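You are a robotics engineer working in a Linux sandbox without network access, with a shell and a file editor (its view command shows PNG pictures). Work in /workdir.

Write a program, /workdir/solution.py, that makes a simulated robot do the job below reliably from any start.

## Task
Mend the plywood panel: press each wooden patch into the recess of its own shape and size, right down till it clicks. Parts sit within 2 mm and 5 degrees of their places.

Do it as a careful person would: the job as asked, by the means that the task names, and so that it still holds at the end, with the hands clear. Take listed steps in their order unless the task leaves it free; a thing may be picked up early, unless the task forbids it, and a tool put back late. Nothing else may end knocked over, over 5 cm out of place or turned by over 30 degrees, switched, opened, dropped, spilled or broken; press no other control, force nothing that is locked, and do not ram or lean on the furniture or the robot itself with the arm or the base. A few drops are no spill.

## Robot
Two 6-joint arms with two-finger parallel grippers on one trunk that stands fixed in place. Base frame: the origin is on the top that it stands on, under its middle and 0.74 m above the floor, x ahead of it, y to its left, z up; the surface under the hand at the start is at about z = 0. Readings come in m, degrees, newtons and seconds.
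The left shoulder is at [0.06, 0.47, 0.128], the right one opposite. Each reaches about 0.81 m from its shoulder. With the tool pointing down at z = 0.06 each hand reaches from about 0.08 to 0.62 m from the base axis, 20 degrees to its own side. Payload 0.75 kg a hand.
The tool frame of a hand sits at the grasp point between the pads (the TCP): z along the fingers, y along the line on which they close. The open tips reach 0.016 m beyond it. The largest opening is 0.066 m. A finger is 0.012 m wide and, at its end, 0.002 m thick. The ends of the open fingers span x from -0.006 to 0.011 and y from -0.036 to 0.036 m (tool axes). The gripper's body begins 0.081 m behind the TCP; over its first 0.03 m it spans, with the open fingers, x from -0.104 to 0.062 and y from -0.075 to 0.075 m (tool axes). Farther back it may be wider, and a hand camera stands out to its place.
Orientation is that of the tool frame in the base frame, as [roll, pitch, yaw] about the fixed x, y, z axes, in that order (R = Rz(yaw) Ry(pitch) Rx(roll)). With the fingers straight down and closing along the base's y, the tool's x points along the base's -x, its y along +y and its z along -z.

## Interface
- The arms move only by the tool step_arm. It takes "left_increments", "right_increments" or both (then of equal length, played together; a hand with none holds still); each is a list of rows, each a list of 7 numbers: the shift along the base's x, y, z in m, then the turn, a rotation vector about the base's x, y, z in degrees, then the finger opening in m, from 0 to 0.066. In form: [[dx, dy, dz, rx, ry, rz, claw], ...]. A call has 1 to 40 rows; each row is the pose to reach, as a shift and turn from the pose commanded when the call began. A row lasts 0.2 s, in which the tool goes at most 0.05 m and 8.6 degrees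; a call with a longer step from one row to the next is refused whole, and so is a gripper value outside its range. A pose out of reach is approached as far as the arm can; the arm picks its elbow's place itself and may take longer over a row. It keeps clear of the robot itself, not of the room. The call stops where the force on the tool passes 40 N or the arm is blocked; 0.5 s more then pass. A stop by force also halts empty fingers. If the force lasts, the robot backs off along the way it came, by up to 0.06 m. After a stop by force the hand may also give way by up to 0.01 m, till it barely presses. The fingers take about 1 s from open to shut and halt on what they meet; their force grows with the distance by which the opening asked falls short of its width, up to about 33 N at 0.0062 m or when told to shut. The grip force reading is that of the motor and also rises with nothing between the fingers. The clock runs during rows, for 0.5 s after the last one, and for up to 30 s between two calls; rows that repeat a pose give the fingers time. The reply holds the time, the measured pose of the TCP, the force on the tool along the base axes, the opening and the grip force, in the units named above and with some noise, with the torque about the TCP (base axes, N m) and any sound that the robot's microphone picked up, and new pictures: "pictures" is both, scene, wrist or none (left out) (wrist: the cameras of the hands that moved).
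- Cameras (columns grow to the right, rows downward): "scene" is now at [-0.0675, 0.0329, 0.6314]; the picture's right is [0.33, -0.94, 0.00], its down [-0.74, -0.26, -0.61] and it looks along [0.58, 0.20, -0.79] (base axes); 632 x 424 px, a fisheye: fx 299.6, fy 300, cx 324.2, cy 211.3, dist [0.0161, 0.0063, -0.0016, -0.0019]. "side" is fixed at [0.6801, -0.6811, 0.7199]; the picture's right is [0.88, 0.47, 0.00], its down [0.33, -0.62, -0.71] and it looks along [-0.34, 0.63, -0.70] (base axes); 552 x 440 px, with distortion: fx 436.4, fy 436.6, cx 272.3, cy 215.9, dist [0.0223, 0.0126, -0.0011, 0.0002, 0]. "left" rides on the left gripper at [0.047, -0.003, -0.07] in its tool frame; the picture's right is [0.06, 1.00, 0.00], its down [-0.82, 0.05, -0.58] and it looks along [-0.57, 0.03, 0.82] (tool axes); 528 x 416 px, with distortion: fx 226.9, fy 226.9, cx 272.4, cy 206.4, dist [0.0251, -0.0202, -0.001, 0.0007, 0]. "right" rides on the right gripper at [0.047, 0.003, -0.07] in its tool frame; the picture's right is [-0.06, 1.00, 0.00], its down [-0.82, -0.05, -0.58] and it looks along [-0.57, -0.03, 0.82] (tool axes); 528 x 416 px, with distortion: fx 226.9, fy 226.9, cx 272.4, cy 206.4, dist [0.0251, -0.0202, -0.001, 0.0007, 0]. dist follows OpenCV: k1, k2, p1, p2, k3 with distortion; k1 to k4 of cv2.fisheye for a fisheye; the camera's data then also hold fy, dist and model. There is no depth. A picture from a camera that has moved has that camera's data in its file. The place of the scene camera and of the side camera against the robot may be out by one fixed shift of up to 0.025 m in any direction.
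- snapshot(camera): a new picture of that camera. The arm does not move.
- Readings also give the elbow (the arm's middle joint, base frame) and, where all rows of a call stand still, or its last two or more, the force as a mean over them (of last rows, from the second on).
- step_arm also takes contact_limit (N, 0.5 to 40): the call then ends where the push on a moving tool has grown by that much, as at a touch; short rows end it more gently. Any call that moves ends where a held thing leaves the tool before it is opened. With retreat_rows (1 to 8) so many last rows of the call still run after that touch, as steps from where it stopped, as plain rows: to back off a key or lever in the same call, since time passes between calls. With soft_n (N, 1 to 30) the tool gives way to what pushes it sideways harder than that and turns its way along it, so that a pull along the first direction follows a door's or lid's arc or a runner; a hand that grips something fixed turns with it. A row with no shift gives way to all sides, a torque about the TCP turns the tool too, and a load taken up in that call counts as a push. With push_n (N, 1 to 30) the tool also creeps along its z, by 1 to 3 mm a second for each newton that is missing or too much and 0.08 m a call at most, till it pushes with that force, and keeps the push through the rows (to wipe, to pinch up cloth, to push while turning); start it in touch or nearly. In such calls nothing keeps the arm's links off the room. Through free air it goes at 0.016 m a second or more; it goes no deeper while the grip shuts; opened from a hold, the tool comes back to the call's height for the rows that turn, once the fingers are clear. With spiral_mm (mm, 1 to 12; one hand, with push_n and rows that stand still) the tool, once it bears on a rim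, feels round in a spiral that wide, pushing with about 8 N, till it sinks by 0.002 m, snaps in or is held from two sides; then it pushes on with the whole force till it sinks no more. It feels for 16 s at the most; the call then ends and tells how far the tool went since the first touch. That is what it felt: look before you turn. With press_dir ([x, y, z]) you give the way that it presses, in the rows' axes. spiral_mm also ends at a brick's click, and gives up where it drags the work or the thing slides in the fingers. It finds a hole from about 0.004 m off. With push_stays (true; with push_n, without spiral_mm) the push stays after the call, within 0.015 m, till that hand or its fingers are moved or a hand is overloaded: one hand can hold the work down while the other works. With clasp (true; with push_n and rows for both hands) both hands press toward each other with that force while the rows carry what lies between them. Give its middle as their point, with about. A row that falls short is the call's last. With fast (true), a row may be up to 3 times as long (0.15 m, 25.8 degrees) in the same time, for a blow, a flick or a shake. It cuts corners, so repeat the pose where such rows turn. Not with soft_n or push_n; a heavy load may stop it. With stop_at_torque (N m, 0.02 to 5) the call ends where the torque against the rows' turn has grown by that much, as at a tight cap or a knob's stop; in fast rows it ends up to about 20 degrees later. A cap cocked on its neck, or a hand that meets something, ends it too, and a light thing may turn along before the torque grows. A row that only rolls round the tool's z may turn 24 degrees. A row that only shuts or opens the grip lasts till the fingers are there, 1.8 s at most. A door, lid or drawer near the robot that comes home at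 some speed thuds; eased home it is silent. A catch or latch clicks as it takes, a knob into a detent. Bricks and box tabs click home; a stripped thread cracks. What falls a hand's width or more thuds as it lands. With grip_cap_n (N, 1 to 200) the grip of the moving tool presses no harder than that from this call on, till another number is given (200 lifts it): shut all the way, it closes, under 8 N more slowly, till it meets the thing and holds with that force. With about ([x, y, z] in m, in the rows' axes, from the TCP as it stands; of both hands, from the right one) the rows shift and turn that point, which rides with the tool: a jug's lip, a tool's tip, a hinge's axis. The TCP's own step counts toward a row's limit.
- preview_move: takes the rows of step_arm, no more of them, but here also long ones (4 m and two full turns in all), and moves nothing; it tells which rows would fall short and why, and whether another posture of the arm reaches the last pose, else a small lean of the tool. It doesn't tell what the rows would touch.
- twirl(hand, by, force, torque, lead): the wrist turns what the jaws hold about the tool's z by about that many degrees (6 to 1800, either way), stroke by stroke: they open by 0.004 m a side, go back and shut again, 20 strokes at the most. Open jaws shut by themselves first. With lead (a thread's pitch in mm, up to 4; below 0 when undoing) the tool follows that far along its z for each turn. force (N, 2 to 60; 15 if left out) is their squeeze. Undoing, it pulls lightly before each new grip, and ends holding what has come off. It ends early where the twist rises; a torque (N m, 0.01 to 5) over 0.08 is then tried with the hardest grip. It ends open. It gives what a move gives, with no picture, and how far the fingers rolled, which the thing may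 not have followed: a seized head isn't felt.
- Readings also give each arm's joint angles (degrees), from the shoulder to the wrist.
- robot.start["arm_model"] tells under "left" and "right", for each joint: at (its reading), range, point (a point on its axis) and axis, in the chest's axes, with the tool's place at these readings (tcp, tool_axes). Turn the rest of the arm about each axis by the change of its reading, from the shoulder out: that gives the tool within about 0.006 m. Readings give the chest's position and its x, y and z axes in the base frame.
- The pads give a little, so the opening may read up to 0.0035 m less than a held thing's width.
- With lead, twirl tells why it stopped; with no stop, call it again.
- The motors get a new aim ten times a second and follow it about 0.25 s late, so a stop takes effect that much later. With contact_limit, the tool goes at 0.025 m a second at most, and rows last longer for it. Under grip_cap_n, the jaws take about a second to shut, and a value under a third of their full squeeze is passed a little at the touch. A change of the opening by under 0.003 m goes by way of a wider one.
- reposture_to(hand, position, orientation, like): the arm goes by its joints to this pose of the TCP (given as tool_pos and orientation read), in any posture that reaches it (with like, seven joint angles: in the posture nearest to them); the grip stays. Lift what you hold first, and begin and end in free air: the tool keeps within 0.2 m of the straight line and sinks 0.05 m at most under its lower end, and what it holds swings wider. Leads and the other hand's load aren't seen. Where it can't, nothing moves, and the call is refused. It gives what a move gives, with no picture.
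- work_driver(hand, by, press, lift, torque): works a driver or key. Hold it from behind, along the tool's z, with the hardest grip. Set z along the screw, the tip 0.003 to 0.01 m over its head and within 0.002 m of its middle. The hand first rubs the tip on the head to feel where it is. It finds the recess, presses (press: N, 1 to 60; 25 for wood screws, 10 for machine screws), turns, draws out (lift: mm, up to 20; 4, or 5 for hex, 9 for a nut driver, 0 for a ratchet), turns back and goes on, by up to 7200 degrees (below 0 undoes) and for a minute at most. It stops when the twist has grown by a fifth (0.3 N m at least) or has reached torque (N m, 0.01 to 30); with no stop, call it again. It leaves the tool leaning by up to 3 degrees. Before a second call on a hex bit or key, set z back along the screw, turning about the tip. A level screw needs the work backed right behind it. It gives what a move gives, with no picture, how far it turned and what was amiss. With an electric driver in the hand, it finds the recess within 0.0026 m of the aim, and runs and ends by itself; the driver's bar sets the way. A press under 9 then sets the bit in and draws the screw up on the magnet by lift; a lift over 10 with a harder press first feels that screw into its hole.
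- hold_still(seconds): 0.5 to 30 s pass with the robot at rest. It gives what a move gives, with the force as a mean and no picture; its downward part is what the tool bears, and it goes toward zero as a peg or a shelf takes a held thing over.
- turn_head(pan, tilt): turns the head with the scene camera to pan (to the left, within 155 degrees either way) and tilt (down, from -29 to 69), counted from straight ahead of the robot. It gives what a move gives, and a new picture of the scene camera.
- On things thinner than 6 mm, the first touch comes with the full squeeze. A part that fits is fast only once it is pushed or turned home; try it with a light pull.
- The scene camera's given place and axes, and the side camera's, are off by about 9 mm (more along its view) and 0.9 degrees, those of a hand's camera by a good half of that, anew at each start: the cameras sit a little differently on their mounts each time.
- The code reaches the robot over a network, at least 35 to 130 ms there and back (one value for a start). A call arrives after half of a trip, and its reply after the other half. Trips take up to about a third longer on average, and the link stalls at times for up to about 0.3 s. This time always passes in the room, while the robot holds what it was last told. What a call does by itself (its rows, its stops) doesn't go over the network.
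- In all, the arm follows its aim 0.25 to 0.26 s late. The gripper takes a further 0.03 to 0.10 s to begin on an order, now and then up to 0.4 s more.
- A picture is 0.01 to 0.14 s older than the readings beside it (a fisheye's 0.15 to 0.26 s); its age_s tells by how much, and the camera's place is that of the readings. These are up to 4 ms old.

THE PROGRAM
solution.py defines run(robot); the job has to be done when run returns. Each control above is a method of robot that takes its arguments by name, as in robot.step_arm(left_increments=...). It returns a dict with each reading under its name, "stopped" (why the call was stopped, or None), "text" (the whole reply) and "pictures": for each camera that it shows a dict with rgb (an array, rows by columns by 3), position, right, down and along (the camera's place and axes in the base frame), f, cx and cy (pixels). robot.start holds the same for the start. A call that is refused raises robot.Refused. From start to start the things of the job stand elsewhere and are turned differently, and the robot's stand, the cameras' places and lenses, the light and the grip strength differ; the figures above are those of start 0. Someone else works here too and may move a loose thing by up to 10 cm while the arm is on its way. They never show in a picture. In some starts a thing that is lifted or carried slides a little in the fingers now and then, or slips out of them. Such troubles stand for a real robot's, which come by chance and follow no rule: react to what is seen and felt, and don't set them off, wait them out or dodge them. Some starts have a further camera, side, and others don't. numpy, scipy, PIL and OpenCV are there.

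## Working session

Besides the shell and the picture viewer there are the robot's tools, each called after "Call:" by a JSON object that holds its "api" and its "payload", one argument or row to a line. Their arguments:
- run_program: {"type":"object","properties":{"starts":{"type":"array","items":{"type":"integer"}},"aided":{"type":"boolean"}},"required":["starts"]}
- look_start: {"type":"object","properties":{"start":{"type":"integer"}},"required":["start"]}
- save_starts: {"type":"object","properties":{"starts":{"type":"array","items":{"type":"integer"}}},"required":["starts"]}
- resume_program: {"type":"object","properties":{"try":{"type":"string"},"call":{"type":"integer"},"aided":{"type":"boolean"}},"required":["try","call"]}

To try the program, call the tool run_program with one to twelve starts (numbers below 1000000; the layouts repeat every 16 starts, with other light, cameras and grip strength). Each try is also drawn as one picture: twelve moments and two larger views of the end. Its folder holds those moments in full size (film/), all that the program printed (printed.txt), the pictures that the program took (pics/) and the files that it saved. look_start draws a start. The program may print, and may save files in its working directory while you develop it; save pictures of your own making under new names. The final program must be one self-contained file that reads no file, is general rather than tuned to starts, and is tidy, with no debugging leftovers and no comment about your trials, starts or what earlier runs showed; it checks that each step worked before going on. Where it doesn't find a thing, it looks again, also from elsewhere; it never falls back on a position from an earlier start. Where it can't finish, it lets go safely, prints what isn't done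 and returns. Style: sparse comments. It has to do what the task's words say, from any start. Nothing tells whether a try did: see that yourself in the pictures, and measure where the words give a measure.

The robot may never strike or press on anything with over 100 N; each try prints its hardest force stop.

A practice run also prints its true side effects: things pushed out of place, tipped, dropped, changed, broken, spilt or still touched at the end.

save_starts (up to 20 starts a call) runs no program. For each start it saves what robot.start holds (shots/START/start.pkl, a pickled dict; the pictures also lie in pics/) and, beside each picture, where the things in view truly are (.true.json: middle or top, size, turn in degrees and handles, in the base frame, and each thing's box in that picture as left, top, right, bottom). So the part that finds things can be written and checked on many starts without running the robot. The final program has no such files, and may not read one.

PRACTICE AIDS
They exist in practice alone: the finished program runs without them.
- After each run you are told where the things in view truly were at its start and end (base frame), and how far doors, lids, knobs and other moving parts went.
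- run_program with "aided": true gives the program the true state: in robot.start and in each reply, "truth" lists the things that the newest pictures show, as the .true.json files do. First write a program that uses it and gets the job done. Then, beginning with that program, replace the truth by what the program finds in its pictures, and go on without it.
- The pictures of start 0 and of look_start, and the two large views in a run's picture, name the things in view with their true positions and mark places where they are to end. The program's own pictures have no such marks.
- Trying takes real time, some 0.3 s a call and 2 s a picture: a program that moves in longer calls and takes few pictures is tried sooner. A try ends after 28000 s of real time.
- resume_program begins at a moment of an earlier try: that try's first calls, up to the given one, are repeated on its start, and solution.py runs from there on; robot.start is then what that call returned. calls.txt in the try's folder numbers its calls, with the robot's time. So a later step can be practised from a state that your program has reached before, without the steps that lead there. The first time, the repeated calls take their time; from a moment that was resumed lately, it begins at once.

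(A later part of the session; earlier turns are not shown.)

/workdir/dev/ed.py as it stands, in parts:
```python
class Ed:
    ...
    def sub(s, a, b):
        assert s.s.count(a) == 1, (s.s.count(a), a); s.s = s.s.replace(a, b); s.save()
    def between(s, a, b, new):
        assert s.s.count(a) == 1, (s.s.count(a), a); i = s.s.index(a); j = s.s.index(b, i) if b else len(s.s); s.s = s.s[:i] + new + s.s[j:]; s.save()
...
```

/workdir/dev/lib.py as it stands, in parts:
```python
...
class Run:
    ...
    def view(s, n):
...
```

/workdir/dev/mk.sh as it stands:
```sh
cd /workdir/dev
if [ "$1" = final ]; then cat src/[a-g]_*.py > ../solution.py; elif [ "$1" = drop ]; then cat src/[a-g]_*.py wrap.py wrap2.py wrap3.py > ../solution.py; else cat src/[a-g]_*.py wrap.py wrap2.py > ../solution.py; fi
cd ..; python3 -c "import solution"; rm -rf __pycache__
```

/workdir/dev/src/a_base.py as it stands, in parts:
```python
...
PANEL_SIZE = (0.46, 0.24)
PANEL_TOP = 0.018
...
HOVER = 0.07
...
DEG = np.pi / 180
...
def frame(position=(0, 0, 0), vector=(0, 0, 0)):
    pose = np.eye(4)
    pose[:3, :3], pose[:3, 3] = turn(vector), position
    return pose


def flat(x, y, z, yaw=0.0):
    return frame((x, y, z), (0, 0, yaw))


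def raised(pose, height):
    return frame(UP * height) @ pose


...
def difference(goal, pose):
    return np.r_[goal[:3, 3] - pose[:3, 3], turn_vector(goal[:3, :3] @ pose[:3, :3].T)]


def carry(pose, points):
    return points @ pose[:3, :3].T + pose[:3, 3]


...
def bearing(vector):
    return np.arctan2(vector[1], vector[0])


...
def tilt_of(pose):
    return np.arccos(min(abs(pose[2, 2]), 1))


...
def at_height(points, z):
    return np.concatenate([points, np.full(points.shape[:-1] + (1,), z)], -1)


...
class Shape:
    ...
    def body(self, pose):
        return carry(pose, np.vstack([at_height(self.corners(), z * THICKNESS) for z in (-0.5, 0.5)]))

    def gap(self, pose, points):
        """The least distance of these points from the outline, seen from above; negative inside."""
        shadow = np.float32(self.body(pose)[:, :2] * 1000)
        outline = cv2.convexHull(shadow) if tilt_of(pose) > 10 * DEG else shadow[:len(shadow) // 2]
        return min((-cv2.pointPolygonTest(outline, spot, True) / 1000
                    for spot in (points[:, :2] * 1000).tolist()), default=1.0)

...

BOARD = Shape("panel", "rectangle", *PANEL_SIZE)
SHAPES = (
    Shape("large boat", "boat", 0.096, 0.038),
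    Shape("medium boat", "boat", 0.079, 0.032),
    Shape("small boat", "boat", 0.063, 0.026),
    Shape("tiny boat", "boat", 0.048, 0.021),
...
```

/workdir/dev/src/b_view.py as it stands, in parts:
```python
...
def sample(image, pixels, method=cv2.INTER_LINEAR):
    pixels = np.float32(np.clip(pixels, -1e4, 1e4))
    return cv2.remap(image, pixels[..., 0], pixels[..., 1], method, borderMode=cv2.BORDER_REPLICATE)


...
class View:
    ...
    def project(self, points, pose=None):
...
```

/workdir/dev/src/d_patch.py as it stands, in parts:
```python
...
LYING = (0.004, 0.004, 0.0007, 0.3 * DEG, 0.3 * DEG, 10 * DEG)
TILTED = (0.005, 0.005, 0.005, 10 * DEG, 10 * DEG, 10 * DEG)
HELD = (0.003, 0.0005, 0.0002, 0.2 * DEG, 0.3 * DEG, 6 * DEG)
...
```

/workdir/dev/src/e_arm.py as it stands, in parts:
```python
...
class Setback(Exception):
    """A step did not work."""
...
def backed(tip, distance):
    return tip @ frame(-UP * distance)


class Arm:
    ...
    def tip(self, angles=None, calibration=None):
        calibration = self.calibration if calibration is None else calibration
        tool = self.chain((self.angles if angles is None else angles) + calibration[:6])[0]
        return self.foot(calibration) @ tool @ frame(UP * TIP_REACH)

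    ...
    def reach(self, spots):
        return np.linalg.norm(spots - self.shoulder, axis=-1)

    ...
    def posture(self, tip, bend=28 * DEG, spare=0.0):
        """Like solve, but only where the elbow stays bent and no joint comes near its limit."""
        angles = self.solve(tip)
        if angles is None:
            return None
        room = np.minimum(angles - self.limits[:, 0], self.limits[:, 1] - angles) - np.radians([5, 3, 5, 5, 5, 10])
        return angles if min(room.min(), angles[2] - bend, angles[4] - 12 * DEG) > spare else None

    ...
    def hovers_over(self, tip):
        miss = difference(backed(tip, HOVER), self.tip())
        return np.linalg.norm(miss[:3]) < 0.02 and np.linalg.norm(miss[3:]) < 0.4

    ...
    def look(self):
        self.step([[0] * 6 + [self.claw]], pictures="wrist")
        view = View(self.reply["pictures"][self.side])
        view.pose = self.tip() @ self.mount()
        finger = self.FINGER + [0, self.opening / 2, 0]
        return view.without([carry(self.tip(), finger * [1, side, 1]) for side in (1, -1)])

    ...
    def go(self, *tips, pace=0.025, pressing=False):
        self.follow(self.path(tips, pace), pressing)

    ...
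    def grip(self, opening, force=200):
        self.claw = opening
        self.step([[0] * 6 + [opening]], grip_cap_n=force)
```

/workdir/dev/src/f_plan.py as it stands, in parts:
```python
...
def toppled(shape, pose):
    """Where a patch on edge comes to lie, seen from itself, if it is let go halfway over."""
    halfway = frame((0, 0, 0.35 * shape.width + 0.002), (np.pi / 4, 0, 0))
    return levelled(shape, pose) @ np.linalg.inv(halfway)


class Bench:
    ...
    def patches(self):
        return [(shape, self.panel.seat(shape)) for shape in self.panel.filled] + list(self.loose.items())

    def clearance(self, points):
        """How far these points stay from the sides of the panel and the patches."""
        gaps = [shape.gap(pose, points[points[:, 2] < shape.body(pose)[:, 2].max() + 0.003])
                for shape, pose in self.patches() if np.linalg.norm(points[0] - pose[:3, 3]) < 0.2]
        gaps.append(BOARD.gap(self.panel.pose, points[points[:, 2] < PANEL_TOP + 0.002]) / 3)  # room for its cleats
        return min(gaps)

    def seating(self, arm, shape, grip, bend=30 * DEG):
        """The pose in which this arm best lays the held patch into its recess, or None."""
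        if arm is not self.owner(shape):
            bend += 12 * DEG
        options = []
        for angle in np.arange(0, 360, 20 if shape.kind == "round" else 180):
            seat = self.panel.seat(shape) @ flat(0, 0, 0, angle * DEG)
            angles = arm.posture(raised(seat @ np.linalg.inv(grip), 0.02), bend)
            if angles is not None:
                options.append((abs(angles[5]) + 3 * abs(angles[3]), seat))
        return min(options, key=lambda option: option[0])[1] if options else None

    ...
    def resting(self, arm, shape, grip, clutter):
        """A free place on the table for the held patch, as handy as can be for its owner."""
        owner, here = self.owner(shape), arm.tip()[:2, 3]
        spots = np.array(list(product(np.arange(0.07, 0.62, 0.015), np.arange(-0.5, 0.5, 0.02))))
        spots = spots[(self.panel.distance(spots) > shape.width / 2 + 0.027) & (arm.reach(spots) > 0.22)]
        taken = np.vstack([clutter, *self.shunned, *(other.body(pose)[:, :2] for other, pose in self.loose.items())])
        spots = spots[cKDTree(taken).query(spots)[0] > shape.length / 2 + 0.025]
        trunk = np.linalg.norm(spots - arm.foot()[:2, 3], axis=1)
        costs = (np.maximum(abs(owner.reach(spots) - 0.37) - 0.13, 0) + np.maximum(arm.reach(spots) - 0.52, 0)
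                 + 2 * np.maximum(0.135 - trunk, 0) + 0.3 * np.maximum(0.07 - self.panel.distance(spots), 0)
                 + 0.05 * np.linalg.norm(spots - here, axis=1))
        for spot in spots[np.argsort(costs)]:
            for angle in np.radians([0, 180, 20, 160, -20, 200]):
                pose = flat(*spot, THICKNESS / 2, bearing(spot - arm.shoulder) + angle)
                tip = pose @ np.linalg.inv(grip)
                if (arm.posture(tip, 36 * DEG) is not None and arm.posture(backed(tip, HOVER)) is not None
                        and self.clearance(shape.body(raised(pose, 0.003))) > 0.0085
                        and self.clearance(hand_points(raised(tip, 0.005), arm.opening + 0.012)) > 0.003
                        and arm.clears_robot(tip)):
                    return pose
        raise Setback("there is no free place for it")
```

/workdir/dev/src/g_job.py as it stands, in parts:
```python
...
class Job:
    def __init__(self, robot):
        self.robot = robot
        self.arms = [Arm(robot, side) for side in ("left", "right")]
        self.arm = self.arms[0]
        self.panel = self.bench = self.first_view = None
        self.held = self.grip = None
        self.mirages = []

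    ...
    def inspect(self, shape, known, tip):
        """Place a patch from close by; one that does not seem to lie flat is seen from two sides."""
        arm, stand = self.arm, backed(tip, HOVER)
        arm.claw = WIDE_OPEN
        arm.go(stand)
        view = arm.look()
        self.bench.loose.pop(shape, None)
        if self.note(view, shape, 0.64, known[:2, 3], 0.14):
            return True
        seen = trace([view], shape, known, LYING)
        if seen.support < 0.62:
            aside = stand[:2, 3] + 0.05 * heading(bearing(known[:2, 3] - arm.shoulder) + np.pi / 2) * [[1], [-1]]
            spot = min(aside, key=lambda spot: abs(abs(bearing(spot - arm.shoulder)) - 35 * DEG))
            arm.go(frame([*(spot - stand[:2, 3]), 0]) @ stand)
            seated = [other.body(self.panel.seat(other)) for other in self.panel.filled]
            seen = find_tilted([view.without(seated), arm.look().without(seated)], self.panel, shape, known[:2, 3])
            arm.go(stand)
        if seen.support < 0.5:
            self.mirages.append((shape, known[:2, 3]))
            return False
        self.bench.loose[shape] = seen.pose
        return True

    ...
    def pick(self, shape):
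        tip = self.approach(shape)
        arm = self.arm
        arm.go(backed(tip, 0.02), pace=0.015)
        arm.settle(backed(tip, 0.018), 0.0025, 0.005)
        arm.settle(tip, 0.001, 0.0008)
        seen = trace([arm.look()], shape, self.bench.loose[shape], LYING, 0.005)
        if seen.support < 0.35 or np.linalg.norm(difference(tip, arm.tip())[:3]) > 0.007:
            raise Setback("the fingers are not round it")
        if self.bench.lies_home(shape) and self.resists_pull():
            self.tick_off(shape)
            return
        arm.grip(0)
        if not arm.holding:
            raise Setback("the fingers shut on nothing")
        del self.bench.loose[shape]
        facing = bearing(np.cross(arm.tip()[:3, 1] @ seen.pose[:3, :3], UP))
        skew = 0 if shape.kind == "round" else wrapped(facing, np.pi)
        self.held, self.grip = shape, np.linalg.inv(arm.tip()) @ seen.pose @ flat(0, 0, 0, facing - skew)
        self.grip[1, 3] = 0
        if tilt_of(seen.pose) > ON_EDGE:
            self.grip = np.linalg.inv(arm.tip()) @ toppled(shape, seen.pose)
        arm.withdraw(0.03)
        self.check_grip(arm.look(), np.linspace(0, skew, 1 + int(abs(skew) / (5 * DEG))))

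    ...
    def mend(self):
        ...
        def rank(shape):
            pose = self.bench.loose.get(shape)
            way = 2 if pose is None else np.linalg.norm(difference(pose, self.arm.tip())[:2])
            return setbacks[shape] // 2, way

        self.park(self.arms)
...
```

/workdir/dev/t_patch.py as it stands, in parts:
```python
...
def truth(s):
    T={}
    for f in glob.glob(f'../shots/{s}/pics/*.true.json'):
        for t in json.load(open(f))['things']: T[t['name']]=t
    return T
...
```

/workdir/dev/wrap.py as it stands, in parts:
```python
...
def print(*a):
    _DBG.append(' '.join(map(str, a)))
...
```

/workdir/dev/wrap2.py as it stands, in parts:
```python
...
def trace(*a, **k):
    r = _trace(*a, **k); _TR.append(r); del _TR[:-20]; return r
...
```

```bash
cd /workdir/dev && cat wrap.py wrap2.py wrap3.py ed.py lib.py story.py; ls /workdir /workdir/runs | tail -40
```

```text
import pickle as _pk, time as _time, traceback as _tb
np.set_printoptions(suppress=True, linewidth=200, precision=2)
_LOG = []
def note(*a):
    _LOG.append(('note', a, {}))
class _Rec:
    def __init__(s, r):
        s._r = r; s.start = r.start; s.Refused = r.Refused; s.n = 0; _LOG.append(('start', {}, dict(r.start)))
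    def __getattr__(s, name):
        def f(**k):
            r = getattr(s._r, name)(**k); s.n += 1; d = dict(r); d['n'] = s.n; _LOG.append((name, k, d)); return r
        return f
_DBG = []
_print = print
def print(*a):
    _DBG.append(' '.join(map(str, a)))
_run = run
def run(robot):
    t = _time.time()
    try:
        _run(_Rec(robot))
    finally:
        print('real', round(_time.time() - t), 'cpu', round(_time.process_time()))
        open('dbg.txt', 'w').write('\n'.join(_DBG) + '\n'); _print(sum('Setback' in l for l in _DBG), 'setbacks;', sum('press False' in l for l in _DBG), 'misses;', *_DBG[-2:])
        _pk.dump(_LOG, open('log.pkl', 'wb'))


SC = np.array([1e3] * 3 + [57.3] * 3)
def _n():
    for e in _LOG[::-1]:
        if 'n' in e[2]: return e[2]['n']
    return 0
def _truth(shape):
    for e in _LOG[::-1]:
        if e[2].get('pictures'):
            for t in e[2].get('truth') or []:
                if t['name'] == shape.name + ' patch': return f"T{t['centre']} yaw {t['yaw']} tilt {t['tilt']}"
            return ''
def _p(pose):
    return np.r_[pose[:3, 3] * 1e3, pose[:2, 2] / DEG, yaw_of(pose) / DEG].round(1)
def _g(grip):
    return _p(frame(vector=(0, np.pi, 0)) @ grip)
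def _hook(cls, name, after=None, before=None):
    old = getattr(cls, name)
    def new(self, *a, **k):
        if before: before(self, *a, **k)
        t = _time.process_time(); r = old(self, *a, **k); _hook.dt = _time.process_time() - t
        if after: after(self, r, *a, **k)
        return r
    setattr(cls, name, new)
_TR = []; _BT = []; _FP = []
_trace = trace; _best_trace = best_trace; _find_patches = find_patches; _find_tilted = find_tilted
def trace(*a, **k):
    r = _trace(*a, **k); _TR.append(r); del _TR[:-20]; return r
def best_trace(*a, **k):
    r = _best_trace(*a, **k); _BT.append(r); del _BT[:-20]; return r
def find_patches(*a, **k):
    r = _find_patches(*a, **k); _FP[:] = r; return r
def find_tilted(views, panel, shape, spot):
    r = _find_tilted(views, panel, shape, spot); note('tilted', _n(), shape.name, spot, [k.name for k in panel.filled]); print(f'  [{_n()}] TILTED {r.support:.2f}', _p(r.pose), 'tilt', round(tilt_of(r.pose) / DEG)); return r
_hook(Arm, 'look', lambda s, v: note('look', _n(), s.side, v.pose, s.tip(), s.opening))
_hook(Arm, 'settle', lambda s, r, tip, a, h: a < 0.002 and print(f'    [{_n()}] settle', r, _n() - s._n0, difference(s.tip(), tip) * SC), lambda s, *a: setattr(s, '_n0', _n()))
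_hook(Arm, 'learn', None, lambda s, q, cam, info: len(s.sightings) > 3 and print(f'  [{_n()}] cal', s.side, len(s.sightings), difference(cam, s.tip() @ s.mount()) * SC))
_hook(Job, 'map_panel', lambda s, r: (note('cal', {a.side: (a.calibration, a.sightings) for a in s.arms}, s.panel.pose, {k.name: p for k, p in s.panel.recesses.items()}),
      [print(a.side, a.calibration * np.r_[[57.3] * 6, SC, SC]) for a in s.arms]))
_hook(Job, 'advance', None, lambda s, sh: print(f'[{_n()}] t={s.arm.reply["time_s"]} == {sh.name}'))
_hook(Job, 'note', lambda s, r, v, w=None, least=0, *reg: (note('note', _n(), v.pose, [k.name for k in s.panel.filled], reg), print(f'  [{_n()}] seen', ', '.join(f'{x.shape.name} {x.support:.2f}' for x in _FP if x.support > 0.45))))
_hook(Bench, 'grasp', lambda s, r, sh: print(f'  [{_n()}] grasp', r[0].side, 'patch', _p(s.loose[sh]), 'r', round(r[0].reach(r[1][:2, 3]), 3), 'lean', round(np.arcsin(r[1][2, 0]) / -DEG), 'open', round(r[2] * 1e3), np.degrees(r[0].solve(r[1])).round(), f'{_hook.dt:.1f}s'))
_hook(Bench, 'resting', lambda s, r, *a: print(f'  [{_n()}] rest', _p(r), f'{_hook.dt:.1f}s'))
_hook(Arm, 'grip', lambda s, r, o, **k: o == 0 and print(f'  [{_n()}] shut', s.opening, 'seen', round(_TR[-1].support, 2), _g(np.linalg.inv(s.tip()) @ _TR[-1].pose), 'z', round(_TR[-1].pose[2, 3] * 1e3, 1)))
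def _cg(s, r, v, *a):
    note('grip', _n(), s.held.name, s._g0, s.grip); d = abs(_g(s.grip) - _g(s._g0))
    print(f'  [{_n()}] grip', _g(s.grip), [round(float(f.support), 2) for f in _BT[-3:]], 'SLID' * bool(d[:3].max() > 1.5 or d[3] > 2 or (d[5] > 1.5 and s.held.kind != 'round')), s.arm.opening, _truth(s.held))
_hook(Job, 'check_grip', _cg, lambda s, v, *a: setattr(s, '_g0', s.grip))
_hook(Job, 'sight_recess', lambda s, r, seat: print(f'  [{_n()}] drift', difference(r, seat) * SC))
_hook(Job, 'press', lambda s, r, tip: print(f'  [{_n()}] press', r, 'CLICK' * s.arm.clicked, _n() - s._n0, difference(s.arm.tip(), tip) * SC, s.arm.reply[s.arm.side + '_force']), lambda s, *a: setattr(s, '_n0', _n()))
_hook(Job, 'search', None, lambda s, sh: print(f'  [{_n()}] SEARCH'))
TURNS_PER_PATCH = 8
_find_changes = find_changes
def find_changes(a, b, p):
    r = _find_changes(a, b, p); print(f'  [{_n()}] CHANGES', (np.array(r) * 1e3).round().tolist()); return r
_hook(Job, 'inspect', lambda s, r, sh, *a: print(f'  [{_n()}] inspect', r, _truth(sh)))


_pick = Job.pick; _dropped = set(); _rng = []
def _fumble(s, shape):
    _pick(s, shape)
    if not _rng: _rng.append(np.random.default_rng(int(s.robot.start['pictures']['scene']['rgb'].sum()) + SEED))
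    rng, arm = _rng[0], s.arm
    if not s.held or shape in _dropped: return
    _dropped.add(shape)
    if rng.random() > 0.7: return
    over = rng.random() < 0.6
    for _ in range(3000):
        spot = rng.uniform([0.1, -0.45], [0.55, 0.4]); d = s.panel.distance(spot)
        roll = 0 if rng.random() < (0.7 if over else 0.2) else rng.choice([-1, 1]) * rng.uniform(40, 66) * DEG
        tip = flat(*spot, 0.05 + 0.014 * abs(roll) * over, bearing(spot - arm.shoulder) + rng.uniform(-1.5, 1.5)) @ frame(vector=(roll, 0, 0)) @ frame(vector=(0, np.pi, 0))
        if (d < 0.02 if over else d > 0.04) and 0.25 < arm.reach(spot) < 0.55 and arm.posture(tip) is not None and all(np.linalg.norm(p[:2, 3] - spot) > 0.04 for p in s.bench.loose.values()) and s.bench.clearance(hand_points(raised(tip, -0.008), 0.066)) > 0.01 and np.linalg.norm(spot) > 0.2: break
    arm.go(raised(tip, 0.03), tip); arm.grip(0.066); arm.go(backed(tip, 0.04), hand_pose([*spot, 0.09], bearing(spot - arm.shoulder))); arm.grip(0)
    s.robot.snapshot(camera=arm.side)
    print(f'  [{_n()}] DROP', (spot * 1e3).round(), round(roll / DEG), _truth(shape))
    raise Setback('dropped')
Job.pick = _fumble
SEED = 0
class Ed:
    def __init__(s, n):
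        import glob; s.p = glob.glob(f'/workdir/dev/src/{n}_*.py')[0] if len(n) == 1 else n; s.s = open(s.p).read()
    def sub(s, a, b):
        assert s.s.count(a) == 1, (s.s.count(a), a); s.s = s.s.replace(a, b); s.save()
    def between(s, a, b, new):
        assert s.s.count(a) == 1, (s.s.count(a), a); i = s.s.index(a); j = s.s.index(b, i) if b else len(s.s); s.s = s.s[:i] + new + s.s[j:]; s.save()
    def save(s): open(s.p, 'w').write(s.s)
import glob, sys, pickle, numpy as np, cv2
from util import *
for f in sorted(glob.glob('/workdir/dev/src/[a-g]_*.py')): exec(compile(open(f).read(), f, 'exec'))
np.set_printoptions(suppress=True, linewidth=200, precision=2)
BY = {s.name: s for s in SHAPES}
class Run:
    def __init__(s, name):
        name = str(name).split('.'); name = glob.glob(f'/workdir/runs/{int(name[0]):03d}_start' + (name[1] if name[1:] else '*'))[0].split('/')[-1]
        s.L = L = load(name); s.calls = {e[2]['n']: e for e in L if 'n' in e[2]}
        s.notes = [e[1] for e in L if e[0] == 'note']
        s.looks = {n[1]: n for n in s.notes if n[0] == 'look'}
        s.noted = {n[1]: n for n in s.notes if n[0] == 'note'}
        s.grips = {n[1]: n for n in s.notes if n[0] == 'grip'}
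        cal = [n for n in s.notes if n[0] == 'cal']
        if cal:
            s.cal = cal[0]; s.panel = Panel(cal[0][2]); s.panel.recesses = {BY[k]: v for k, v in cal[0][3].items()}
    def view(s, n):
        if n in s.looks:
            _, _, side, cam, tip, opening = s.looks[n]
            v = View(s.calls[n][2]['pictures'][side]); v.pose = cam.copy(); v.tip = tip; v.side = side; v.opening = opening
            v = v.without([carry(tip, (Arm.FINGER + [0, opening / 2, 0]) * [1, sd, 1]) for sd in (1, -1)])
        else:
            v = View(s.calls[n][2]['pictures']['scene'])
            if n in s.noted: v.pose = s.noted[n][2].copy()
        v.truth = {t['name'].replace(' patch', ''): t for t in s.calls[n][2].get('truth') or []}
        return v
def over(v, items, scale=1, crop=None, hid=True):
    im = np.uint8(np.clip(v.rgb, 0, 255)).copy()
    im = cv2.resize(im, None, fx=scale, fy=scale, interpolation=cv2.INTER_CUBIC)
    if hid:
        for c in cv2.findContours(v.hidden, cv2.RETR_LIST, cv2.CHAIN_APPROX_SIMPLE)[0]: cv2.polylines(im, [c * scale], True, (0, 0, 255), 1)
    for shape, pose, col in items:
        for z in (-.5, .5):
            p = v.project(carry(pose, at_height(shape.corners(), z * THICKNESS)))
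            cv2.polylines(im, [np.int32(np.round(((p + .5) * scale - .5) * 16))], True, col, 1, cv2.LINE_AA, 4)
    if crop is not None:
        c, h = crop; c = np.int32(np.array(c) * scale); h = h * scale
        im = cv2.copyMakeBorder(im, h, h, h, h, cv2.BORDER_CONSTANT)[c[1]:c[1] + 2 * h, c[0]:c[0] + 2 * h]
    return im
def zoom(v, f, span=2, N=300):
    pts, nr = silhouette(v, f.shape, f.pose); p = v.project(carry(f.pose, pts)); c = (p.max(0) + p.min(0)) / 2; h = int(np.ptp(p, axis=0).max() / 2 * 1.25) + 4; k = N / (2 * h)
    M = np.array([[k, 0, N / 2 - k * c[0]], [0, k, N / 2 - k * c[1]]]); im = cv2.warpAffine(np.uint8(np.clip(v.rgb, 0, 255)), M, (N, N), flags=cv2.INTER_CUBIC)
    ok, e, _ = patch_edges(v, f.shape, f.pose, pts, nr, span)
    for q in p: cv2.circle(im, tuple(np.int32(np.round(M @ np.r_[q, 1]))), 1, (0, 255, 255), -1)
    for q in e[ok]: cv2.circle(im, tuple(np.int32(np.round(M @ np.r_[q, 1]))), 1, (255, 0, 255), -1)
    return im
def pp(pose): return np.r_[pose[:3, 3] * 1e3, pose[:2, 2] / DEG, yaw_of(pose) / DEG].round(1)
def gg(grip): return pp(frame(vector=(0, np.pi, 0)) @ grip)
# per-patch story of a run, compact
import sys, re, glob
def story(d, only=None, full=False):
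    L = open(d + '/dbg.txt').read().split('\n'); S = {}; cur = None
    for l in L:
        m = re.match(r'\[(\d+)\] t=.* == (.*)', l)
        if m: cur = S.setdefault(m[2], []); cur.append(f'|{m[1]}'); 
        if cur is None: continue
        if full:
            if not m and 'settle True' not in l and 'drift' not in l: cur.append(re.sub(r' +', ' ', l)[:150])
            continue
        t = re.search(r'T\[(.*?)\] yaw \S+ tilt (\d+)', l); t = f"(z{float(t[1].split(',')[2]) * 1e3:.0f} t{t[2]})" if t else ''
        if 'DROP' in l: cur.append('DROP' + t)
        elif 'CHANGES' in l: cur.append('chg%d' % (l.count('[') - 2))
        elif 'TILTED' in l: m = re.search(r'TILTED (\S+) \[(.*?)\] tilt (\d+)', l); cur.append(f'T{m[1]}/z{float(m[2].split()[2]):.0f}/t{m[3]}')
        elif 'inspect' in l and cur[-1].startswith('T0'): cur[-1] += t
        elif '] rest' in l: cur.append('rest')
        elif '] press' in l: cur.append('CLICK' if 'CLICK' in l else 'in' if 'True' in l else 'miss')
        elif l.startswith('Setback') and 'dropped' not in l: cur.append('!' + re.sub('stopped in.*?: ', '', l.split(': ', 1)[1])[:22])
    for k, v in S.items():
        if only and k != only: continue
        if full: print('\n'.join(v))
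        elif any(x[0] in 'D!Tmi' for x in v): print(d.split('/')[-1][4:], k, ' '.join(v))
if __name__ == '__main__':
    for d in sorted(glob.glob(f'/workdir/runs/{sys.argv[1]}*')):
        story(d, *( (sys.argv[2], True) if len(sys.argv) > 2 else ()))
/workdir/runs:
002_start14
003_start0
004_start0
004_start1
005_start0
006_start0
007_start0
008_start7
009_start0
010_start2
011_start7
012_start16
012_start30
013_start19
013_start21
013_start22
013_start24
013_start26
013_start27
013_start28
013_start29
014_start17
014_start19
014_start20
014_start21
014_start25
014_start31
014_start38
014_start40
014_start42
014_start43
014_start44
014_start45
015_start48
015_start50
015_start51
015_start52
015_start55
015_start62
```

View /workdir/start0/pics/000_scene.png

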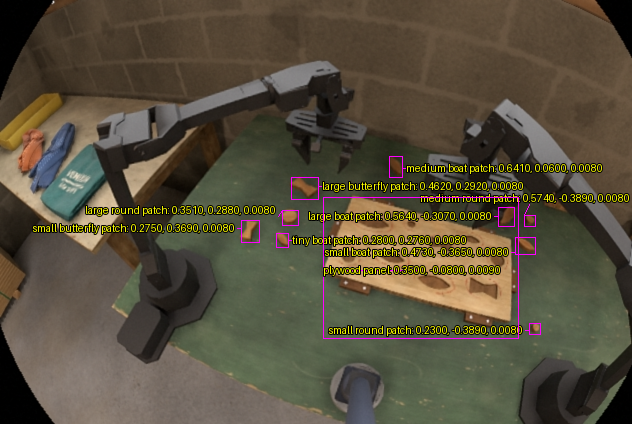

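```bash
cd /workdir/dev && python3 story.py 015 | cut -c1-420
```

```text
start48 small round |34 DROP(z10 t90) |518 chg1 T0.88/z12/t84(z10 t90)(z10 t90) rest |543 CLICK
start48 small boat |53 DROP(z8 t0) |317 CLICK
start48 large boat |69 DROP(z8 t0) |106 rest |127 miss CLICK
start48 medium round |87 DROP(z26 t0) |462 chg2 T0.69/z26/t16(z26 t0) T0.53/z26/t0(z26 t0) rest |495 CLICK
start48 medium boat |210 rest |233 in CLICK
start48 tiny boat |266 DROP(z26 t0) |344 chg4 T0.57/z25/t0(z26 t0) rest |373 CLICK
start48 large butterfly |283 DROP(z32 t11) |419 rest |439 CLICK
start48 small butterfly |299 DROP(z26 t0) |397 CLICK
start50 small boat |34 DROP(z13 t90) |514 chg2 T0.82/z14/t86(z13 t90)(z13 t90) !the fingers shut on no |561 !the fingers shut on no |574 !the fingers shut on no |589 !the fingers shut on no |599 !the fingers shut on no |656 !the fingers shut on no |669 !the fingers shut on no
start50 small round |48 DROP(z8 t0) |379 rest |402 CLICK
start50 tiny boat |64 DROP(z8 t0) |423 rest |443 miss miss miss miss rest |496 CLICK
start50 small butterfly |83 DROP(z8 t180) |120 rest |141 !the held thing left th |542 CLICK
start50 large butterfly |101 DROP(z8 t0) |155 rest |176 CLICK
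start50 large boat |197 DROP(z26 t0) |299 chg3 T0.50/z26/t0(z26 t0) T0.56/z26/t5(z26 t0) rest |329 CLICK
start50 medium round |212 DROP(z26 t0) |532 chg1 T0.76/z26/t11(z26 t0) !a pose is out of reach |540 !a pose is out of reach |541 !a pose is out of reach |613 rest |632 CLICK
start50 medium boat |228 DROP(z26 t0) |357 CLICK
start50 large round |246 rest |267 miss CLICK
start51 small boat |34 DROP(z8 t180) |310 CLICK
start51 small round |51 DROP(z22 t90) |330 T0.45/z15/t83(z22 t90) !it is not where it was |705 chg1 T0.45/z25/t34(z22 t89) T0.49/z26/t88(z22 t89) !it is not where it was |726 chg1 T0.51/z23/t18(z22 t89) T0.51/z17/t89(z22 t89) T0.54/z27/t52(z22 t89)(z22 t89) T0.68/z10/t51(z22 t89) T0.52/z17/t52(z22 t89) !it does not stay in on |756 T0.46/z12/t48(z22 t89) !it is not where it was |762 chg1 T0.47/z24/t19(z22 t89) T0.51/z
start51 medium round |108 in CLICK
start51 tiny boat |137 DROP(z8 t0) |337 rest |366 CLICK
start51 large round |156 DROP(z26 t0) |290 CLICK
start51 small butterfly |175 DROP(z37 t24) |390 chg2 T0.72/z32/t28(z31 t24)(z31 t24) rest |415 miss miss rest |459 miss miss miss miss rest |514 miss miss rest |551 miss miss rest |588 miss miss miss miss rest |645 miss miss miss miss rest
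start51 large boat |240 rest |261 in CLICK
start52 medium round |34 rest |56 !the fingers are not ro |70 T0.05/z8/t0(z8 t0) !it is not where it was |739 CLICK
start52 tiny boat |77 DROP(z24 t108) |529 chg2 T0.63/z25/t16(z23 t90) T0.64/z21/t36(z23 t90) !the force on the tool  |619 T0.58/z33/t57(z23 t90)(z23 t90) !the fingers shut on no |669 T0.60/z17/t38(z23 t90) T0.58/z15/t21(z23 t90) T0.54/z16/t37(z23 t90) T0.61/z15/t22(z23 t90) T0.63/z12/t27(z23 t90) !it does not stay in on |892 T0.42/z8/t0(z23 t78) !it is not where it was |903 chg3 T0.49/z36/t68(z23 t78) T0.45/z28/t58(z
start52 large butterfly |96 DROP(z26 t0) |508 T0.52/z26/t0(z26 t0) rest !the held thing left th |766 CLICK
start52 small butterfly |116 DROP(z8 t0) |437 !the force on the tool  |710 !the force on the tool  |724 !the force on the tool  |862 !the force on the tool  |877 !the force on the tool  |923 !the force on the tool  |941 !the force on the tool 
start52 large round |133 DROP(z8 t0) |390 rest |411 CLICK
start52 medium boat |149 DROP(z18 t19) |451 chg4 T0.44/z19/t0(z18 t19) T0.31/z20/t0(z18 t19) T0.25/z19/t0(z18 t19) T0.30/z20/t0(z18 t19) T0.40/z24/t0(z18 t19) !it is not where it was |802 chg2 T0.72/z17/t27(z17 t28)(z17 t28) !the fingers shut on no |821 rest |842 CLICK
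start52 small boat |166 DROP(z26 t0) |490 T0.53/z26/t42(z26 t0) !the fingers shut on no |644 T0.57/z26/t0(z26 t0) CLICK
start52 small round |183 DROP(z26 t0) |552 chg2 T0.45/z16/t64(z26 t0) T0.68/z28/t70(z26 t0)(z26 t0) rest |583 CLICK
start52 large boat |202 DROP(z8 t0) |220 rest |240 miss rest |274 miss rest |305 miss rest |339 miss miss in miss !it did not click |612 T0.38/z26/t0(z35 t21) !it is not where it was |789 chg2 T0.66/z36/t28(z35 t20) T0.48/z26/t0(z35 t20) !it is not where it was
start55 small boat |34 DROP(z26 t0) |277 chg3 T0.38/z36/t47(z26 t0) T0.52/z32/t31(z26 t0) T0.54/z29/t29(z26 t0) T0.41/z25/t0(z26 t0) !it is not where it was |529 CLICK
start55 large boat |50 rest |73 in CLICK
start55 large butterfly |109 DROP(z26 t0) |449 CLICK
start55 tiny boat |124 DROP(z10 t90) |300 T0.88/z14/t84(z10 t90) rest |325 T0.76/z14/t81(z10 t90) rest |355 T0.78/z13/t83(z10 t90) rest |381 miss miss in CLICK
start55 medium round |182 DROP(z26 t0) |428 CLICK
start55 medium boat |198 !the fingers shut on no |213 DROP(z29 t18) |549 rest |568 CLICK
start55 small butterfly |235 DROP(z33 t17) |467 chg2 T0.20/z26/t0(z33 t16) T0.53/z35/t17(z33 t16)(z33 t16) rest |502 CLICK
start62 large boat |34 DROP(z26 t0) |317 T0.61/z26/t0(z26 t0) rest |347 CLICK
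start62 small boat |52 DROP(z26 t0) |593 chg1 T0.70/z30/t38(z31 t17) T0.48/z25/t0(z31 t17) !it is not where it was |606 chg1 T0.62/z31/t19(z31 t17) T0.53/z28/t11(z31 t17) rest |636 CLICK
start62 small round |69 DROP(z8 t0) |525 rest |545 CLICK
start62 large round |135 DROP(z14 t22) |374 T0.65/z14/t17(z14 t22)(z14 t22) rest |401 miss rest |440 miss miss miss miss rest |503 CLICK
start62 tiny boat |150 DROP(z8 t180) |240 rest |261 in CLICK
start62 small butterfly |298 DROP(z8 t0) |569 CLICK
```

View /workdir/dev/pics/b5.png

```text
The path /workdir/dev/pics/b5.png does not exist. Please provide a valid path.
```

```bash
cd /workdir/dev && cat util.py | head -30; ls; ls /workdir; cat > c1.py <<'E'
from lib import *
ims=[]
for r in ('14.17','14.19','14.20','14.21','14.25','14.31'):
    R=Run(r); n=min(R.noted); v=R.view(n)
    g=np.stack(np.meshgrid(np.arange(-0.3,0.3,0.001),np.arange(-0.19,0.19,0.001)),-1)
    im=np.uint8(np.clip(sample(v.rgb,v.project(carry(R.panel.pose,at_height(g,-0.004))),cv2.INTER_CUBIC),0,255)); ims.append(im)
    print(r,[ (t['name'],t['centre'],t.get('size')) for t in v.truth.values() if 'patch' not in t['name']][:8])
cv2.imwrite('/workdir/pics/c1.png',np.vstack([np.hstack(ims[i:i+2]) for i in (0,2,4)])[...,::-1])
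E
mkdir -p /workdir/pics; python3 c1.py
```

```text
import pickle,numpy as np,cv2
from PIL import Image
def load(run):
    return pickle.load(open(f'/workdir/runs/{run}/log.pkl','rb'))
def sheet(ims,path,cols=3,scale=1,labels=None):
    ims=[cv2.resize(np.ascontiguousarray(i),None,fx=scale,fy=scale,interpolation=cv2.INTER_CUBIC if scale>1 else cv2.INTER_AREA) for i in ims]
    h=max(i.shape[0] for i in ims);w=max(i.shape[1] for i in ims)
    rows=(len(ims)+cols-1)//cols
    W=np.zeros((rows*h,cols*w,3),np.uint8)
    for k,i in enumerate(ims):
        if i.ndim==2: i=np.dstack([i]*3)
        i=np.ascontiguousarray(i.astype(np.uint8))
        if labels: cv2.putText(i,str(labels[k]),(4,14),0,0.45,(0,255,255),1)
        W[k//cols*h:k//cols*h+i.shape[0],k%cols*w:k%cols*w+i.shape[1]]=i
    Image.fromarray(W).save('/workdir/pics/'+path)
def views(L):
    return [(L[i-1][2]['n'],*k[1:],L[i-1][2]['pictures'][k[3]],L[i-1][2].get('truth')) for i,(n,k,r) in enumerate(L) if n=='note' and k[0]=='view']
M.npy
a1.py
a2.py
a3.py
a4.py
a5.py
a6.py
a7.py
a8.py
a9.py
b1.py
b2.py
b3.py
b4.py
b5.py
ba0.py
ba1.py
brief.sh
cal0.py
cams.pkl
cams2.pkl
ed.py
ev.py
fr0.py
fr1.py
geo0.py
head.py
kin0.py
lay2.py
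lib.py
mk.sh
sag.py
sag2.py
sh1.py
sh2.py
src
src_v1
src_v2
src_v3
story.py
t_close.py
t_col.py
t_edge.py
t_fing.py
t_log.py
t_off.py
t_panel.py
t_patch.py
t_z.py
util.py
wrap.py
wrap2.py
wrap3.py
x1.py
x2.py
x3.py
dev
lay.py
pics
runs
shots
solution.py
start0
14.17 [('taped trimmings bundle', [0.66, -0.55, 0.02], [0.27, 0.074, 0.04])]
14.19 [('plywood panel', [0.35, -0.13, 0.009], [0.46, 0.24, 0.018])]
14.20 [('taped trimmings bundle', [0.66, -0.6, 0.02], [0.27, 0.074, 0.04])]
14.21 [('plywood panel', [0.35, -0.13, 0.009], [0.46, 0.24, 0.018])]
14.25 [('plywood panel', [0.3, -0.13, 0.009], [0.46, 0.24, 0.018])]
14.31 []
```

View /workdir/pics/c1.png

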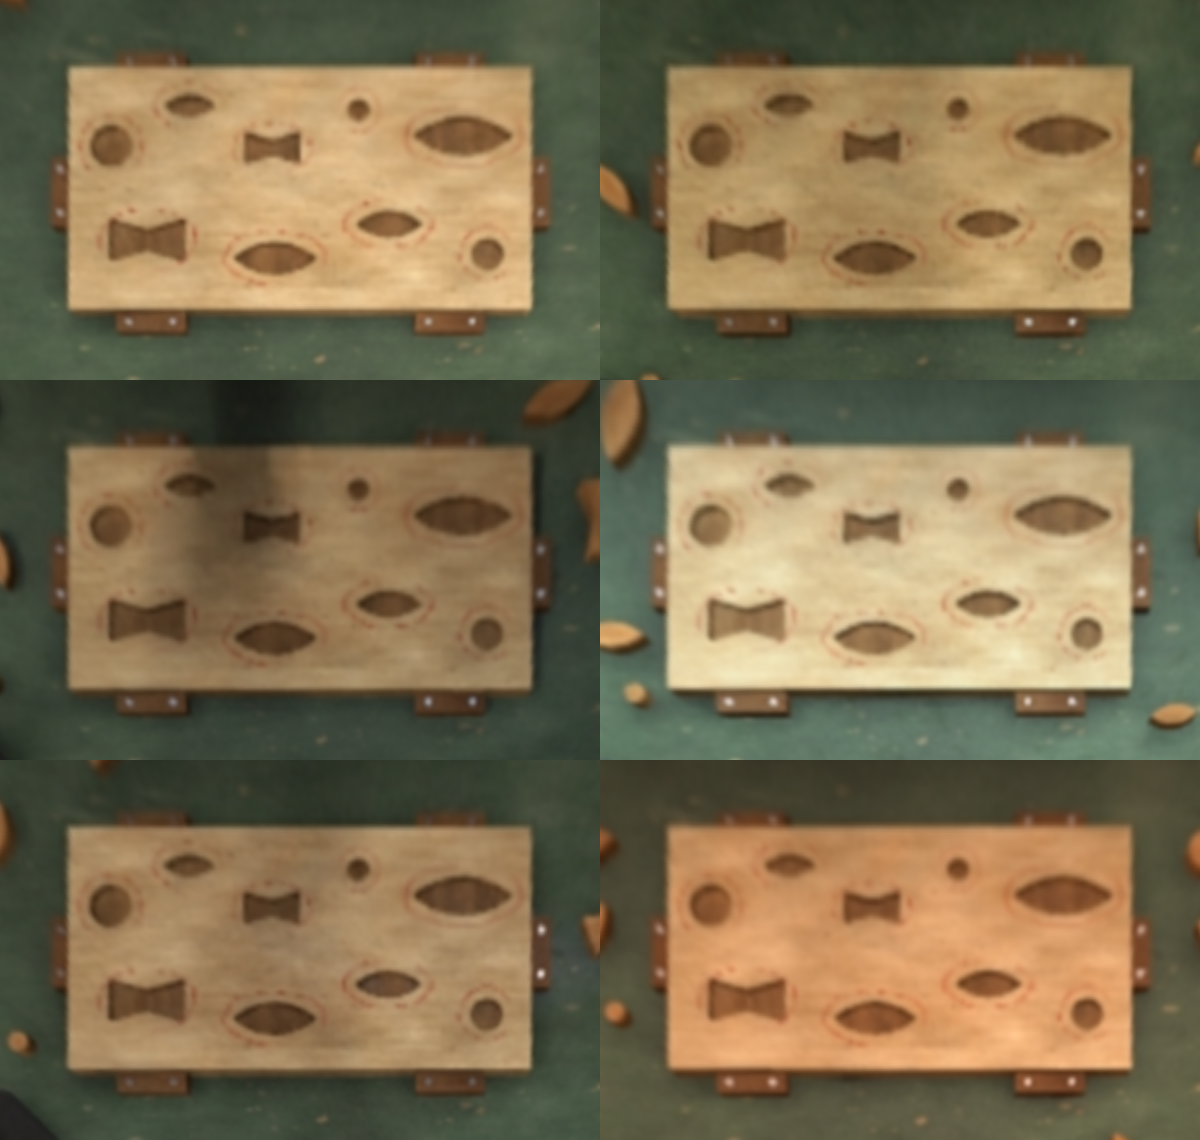

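```bash
cd /workdir/dev && cat > e1.py <<'E'
from ed import Ed
a=Ed('a')
a.sub('''BOARD = Shape("panel", "rectangle", *PANEL_SIZE)
''','''BOARD = Shape("panel", "rectangle", *PANEL_SIZE)
CLEAT = Shape("cleat", "rectangle", 0.07, 0.02)
CLEAT_POSES = [flat(x, y, -0.012) for x in (-0.149, 0.149) for y in (-0.13, 0.13)]
CLEAT_POSES += [flat(x, 0, -0.012, np.pi / 2) for x in (-0.24, 0.24)]
''')
f=Ed('f')
f.between('''        """How far these points stay from the sides''','''    def seating''','''        """How far these points stay from the sides of the panel, its cleats and the patches."""
        things = self.patches() + [(CLEAT, self.panel.pose @ pose) for pose in CLEAT_POSES]
        gaps = [shape.gap(pose, points[points[:, 2] < shape.body(pose)[:, 2].max() + 0.003])
                for shape, pose in things if np.linalg.norm(points[0] - pose[:3, 3]) < 0.2]
        return min(gaps + [BOARD.gap(self.panel.pose, points[points[:, 2] < PANEL_TOP + 0.002])])

''')
f.sub('''halfway = frame((0, 0, 0.35 * shape.width + 0.002), (np.pi / 4, 0, 0))''','''halfway = frame((0, 0, 0.3 * shape.width + 0.003), (52 * DEG, 0, 0))''')
f.sub("self.clearance(shape.body(raised(pose, 0.003))) > 0.0085","self.clearance(shape.body(raised(pose, 0.003))) > 0.012")
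f.sub("arm.opening + 0.012)) > 0.003","arm.opening + 0.012)) > 0.005")
d=Ed('d')
d.sub('''TILTED = (0.005''','''PROPPED = (0.0007, 0.0007, 0.0007, 0.5 * DEG, 0.5 * DEG, 0.5 * DEG)
TILTED = (0.005''')
d.sub('''def best_trace(''','''def retrace(view, shape, pose, slack=0.003):
    """Check on a resting patch in one view, which tells little of its height and tilt."""
    return trace([view], shape, pose, LYING if tilt_of(pose) < 3 * DEG else PROPPED, slack)


def best_trace(''')
g=Ed('g')
g.sub('''        arm, stand = self.arm, backed(tip, HOVER)
''','''        arm = self.arm
        stand = arm.tip() if arm.hovers_over(tip) else backed(tip, HOVER)
''')
g.between('''        seen = trace([view], shape, known, LYING)''','''            seated = [other.body''','''        seen = retrace(view, shape, known)
        if seen.support < 0.62:
            swing = np.copysign(0.05 / arm.reach(stand[:2, 3]), -bearing(stand[:2, 3] - arm.shoulder))
            arm.go(flat(*arm.shoulder, 0, swing) @ flat(*-arm.shoulder, 0) @ stand)
''')
g.sub("seen = trace([arm.look()], shape, self.bench.loose[shape], LYING, 0.005)","seen = retrace(arm.look(), shape, self.bench.loose[shape], 0.005)")
g.sub('''        arm.grip(0)
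        if not arm.holding:
            raise Setback("the fingers shut on nothing")
        del self.bench.loose[shape]
''','''        del self.bench.loose[shape]
        arm.grip(0)
        if not arm.holding:
            raise Setback("the fingers shut on nothing")
''')
g.sub('''            way = 2 if pose is None else np.linalg.norm(difference(pose, self.arm.tip())[:2])
            return setbacks[shape] // 2, way
''','''            way = 2 if pose is None else np.linalg.norm(difference(pose, self.arm.tip())[:2])
            return setbacks[shape] // 3, turns[shape] == 0, way
''')
E
python3 e1.py; sed -i 's/if rng.random() > 0.7: return/if rng.random() > 0.45: return/; s/^SEED = 0/SEED = 1/' wrap3.py; sed -i 's/^TURNS_PER_PATCH = 8/TURNS_PER_PATCH = 10/' wrap2.py; sh mk.sh final; python3 story.py 015_start50 "medium round"|head -40
```

```text
|212
 [212] grasp right patch [ 474.5 -477.9 8. -0.1 0. 0.5] r 0.406 lean 0 open 46 [ -1. 19. 104. -2. 58. -1.] 0.1s
 [214] seen medium round 0.92
 [214] inspect True T[0.457, -0.482, 0.008] yaw -12.0 tilt 0
 [214] grasp right patch [ 475.3 -477.6 6.9 0. 0. -1.6] r 0.407 lean 0 open 46 [ -1. 20. 104. -2. 59. 1.] 0.1s
 [220] shut 0.0286 seen 0.86 [-2.3 -0.6 -1.1 0. 0.1 0.1] z 6.7
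 [222] grip [-2. 0.3 -0.9 0. 0.1 -0. ] [0.79, 0.8, 0.83] 0.0286 T[0.458, -0.482, 0.05] yaw -11.0 tilt 0
 [226] shut 0.0 seen 0.83 [-244.6 -284.3 -45.9 0.2 -1.7 -44.4] z 49.0
 [227] DROP [ 456. -104.] -55 T[0.438, -0.117, 0.026] yaw 123.0 tilt 0
Setback with the medium round patch: dropped
|532
 [532] SEARCH
 [534] seen small butterfly 0.65, medium round 0.50
 [534] CHANGES [[461.0, -94.0]]
 [536] seen 
 [538] TILTED 0.76 [459.3 -99.8 25.5 4.4 10.3 48.1] tilt 11
 [539] inspect True T[0.443, -0.104, 0.026] yaw 123.0 tilt 0
 [539] grasp right patch [459.3 -99.8 25.5 4.4 10.3 48.1] r 0.539 lean -11 open 50 [45. 54. 39. -6. 99. -3.] 0.2s
Setback with the medium round patch: a pose is out of reach
|540
 [540] grasp right patch [459.3 -99.8 25.5 4.4 10.3 48.1] r 0.539 lean -11 open 50 [45. 54. 39. -6. 99. -3.] 0.2s
Setback with the medium round patch: a pose is out of reach
|541
 [541] grasp right patch [459.3 -99.8 25.5 4.4 10.3 48.1] r 0.539 lean -11 open 50 [45. 54. 39. -6. 99. -3.] 0.2s
Setback with the medium round patch: a pose is out of reach
|613
 [613] grasp right patch [459.3 -99.8 25.5 4.4 10.3 48.1] r 0.54 lean -1 open 50 [45. 43. 59. -5. 80. -2.] 0.3s
 [615] seen 
 [615] inspect True T[0.443, -0.104, 0.026] yaw 123.0 tilt 0
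 [615] grasp right patch [458.9 -99.2 25.4 4.4 10.3 49.9] r 0.539 lean -10 open 50 [ 45. 54. 39. -6. 100. 5.] 0.2s
 [620] shut 0.0286 seen 0.76 [-1.9 -2.4 -0.1 0. 0.1 11.6] z 25.4
 [622] grip [-1.4 0.7 -0.4 0.1 0.1 -2.3] [0.76, 0.77, 0.79] 0.0286 T[0.443, -0.097, 0.051] yaw 123.0 tilt 0
 [624] rest [175. 0. 7.5 0. 0. 77.6] 0.0s
 [626] grip [-1.1 0.9 -0.6 0.1 0.1 4.8] [0.75, 0.77, 0.79] 0.0286 T[0.16, -0.004, 0.053] yaw 164.0 tilt 12
|632
 [634] grasp left patch [175. 0. 7.5 0. 0. 77.6] r 0.485 lean 0 open 46 [79. 33. 82. -1. 64. -5.] 0.2s
 [636] seen medium round 0.95, small boat 0.53
 [636] inspect True T[0.161, -0.004, 0.008] yaw 154.0 tilt 0
 [637] grasp left patch [176.2 -1.8 7. 0. -0.1 -5.7] r 0.487 lean 0 open 46 [79. 33. 81. -1. 64. 2.] 0.2s
 [645] shut 0.0286 seen 0.86 [-2.2 -0.7 -1.2 0.5 0.5 70.3] z 6.3
```

```bash
cd /workdir/dev && cat > e1.py <<'E'
from ed import Ed
e=Ed('e')
e.between('''        if self.hovers_over(tip):
            return self.posture''','''    def learn''','''        height, spare = (0.025, -2 * DEG) if self.hovers_over(tip) else (HOVER, 0)
        return all(self.posture(pose, spare=spare) is not None for pose in (tip, backed(tip, height)))

''')
E
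python3 e1.py; sh mk.sh drop; df -h /workdir | tail -1; du -sh /workdir/runs
```

```text
/dev/vda        252G  5.5G   76G   7% /
4.1G	/workdir/runs
```

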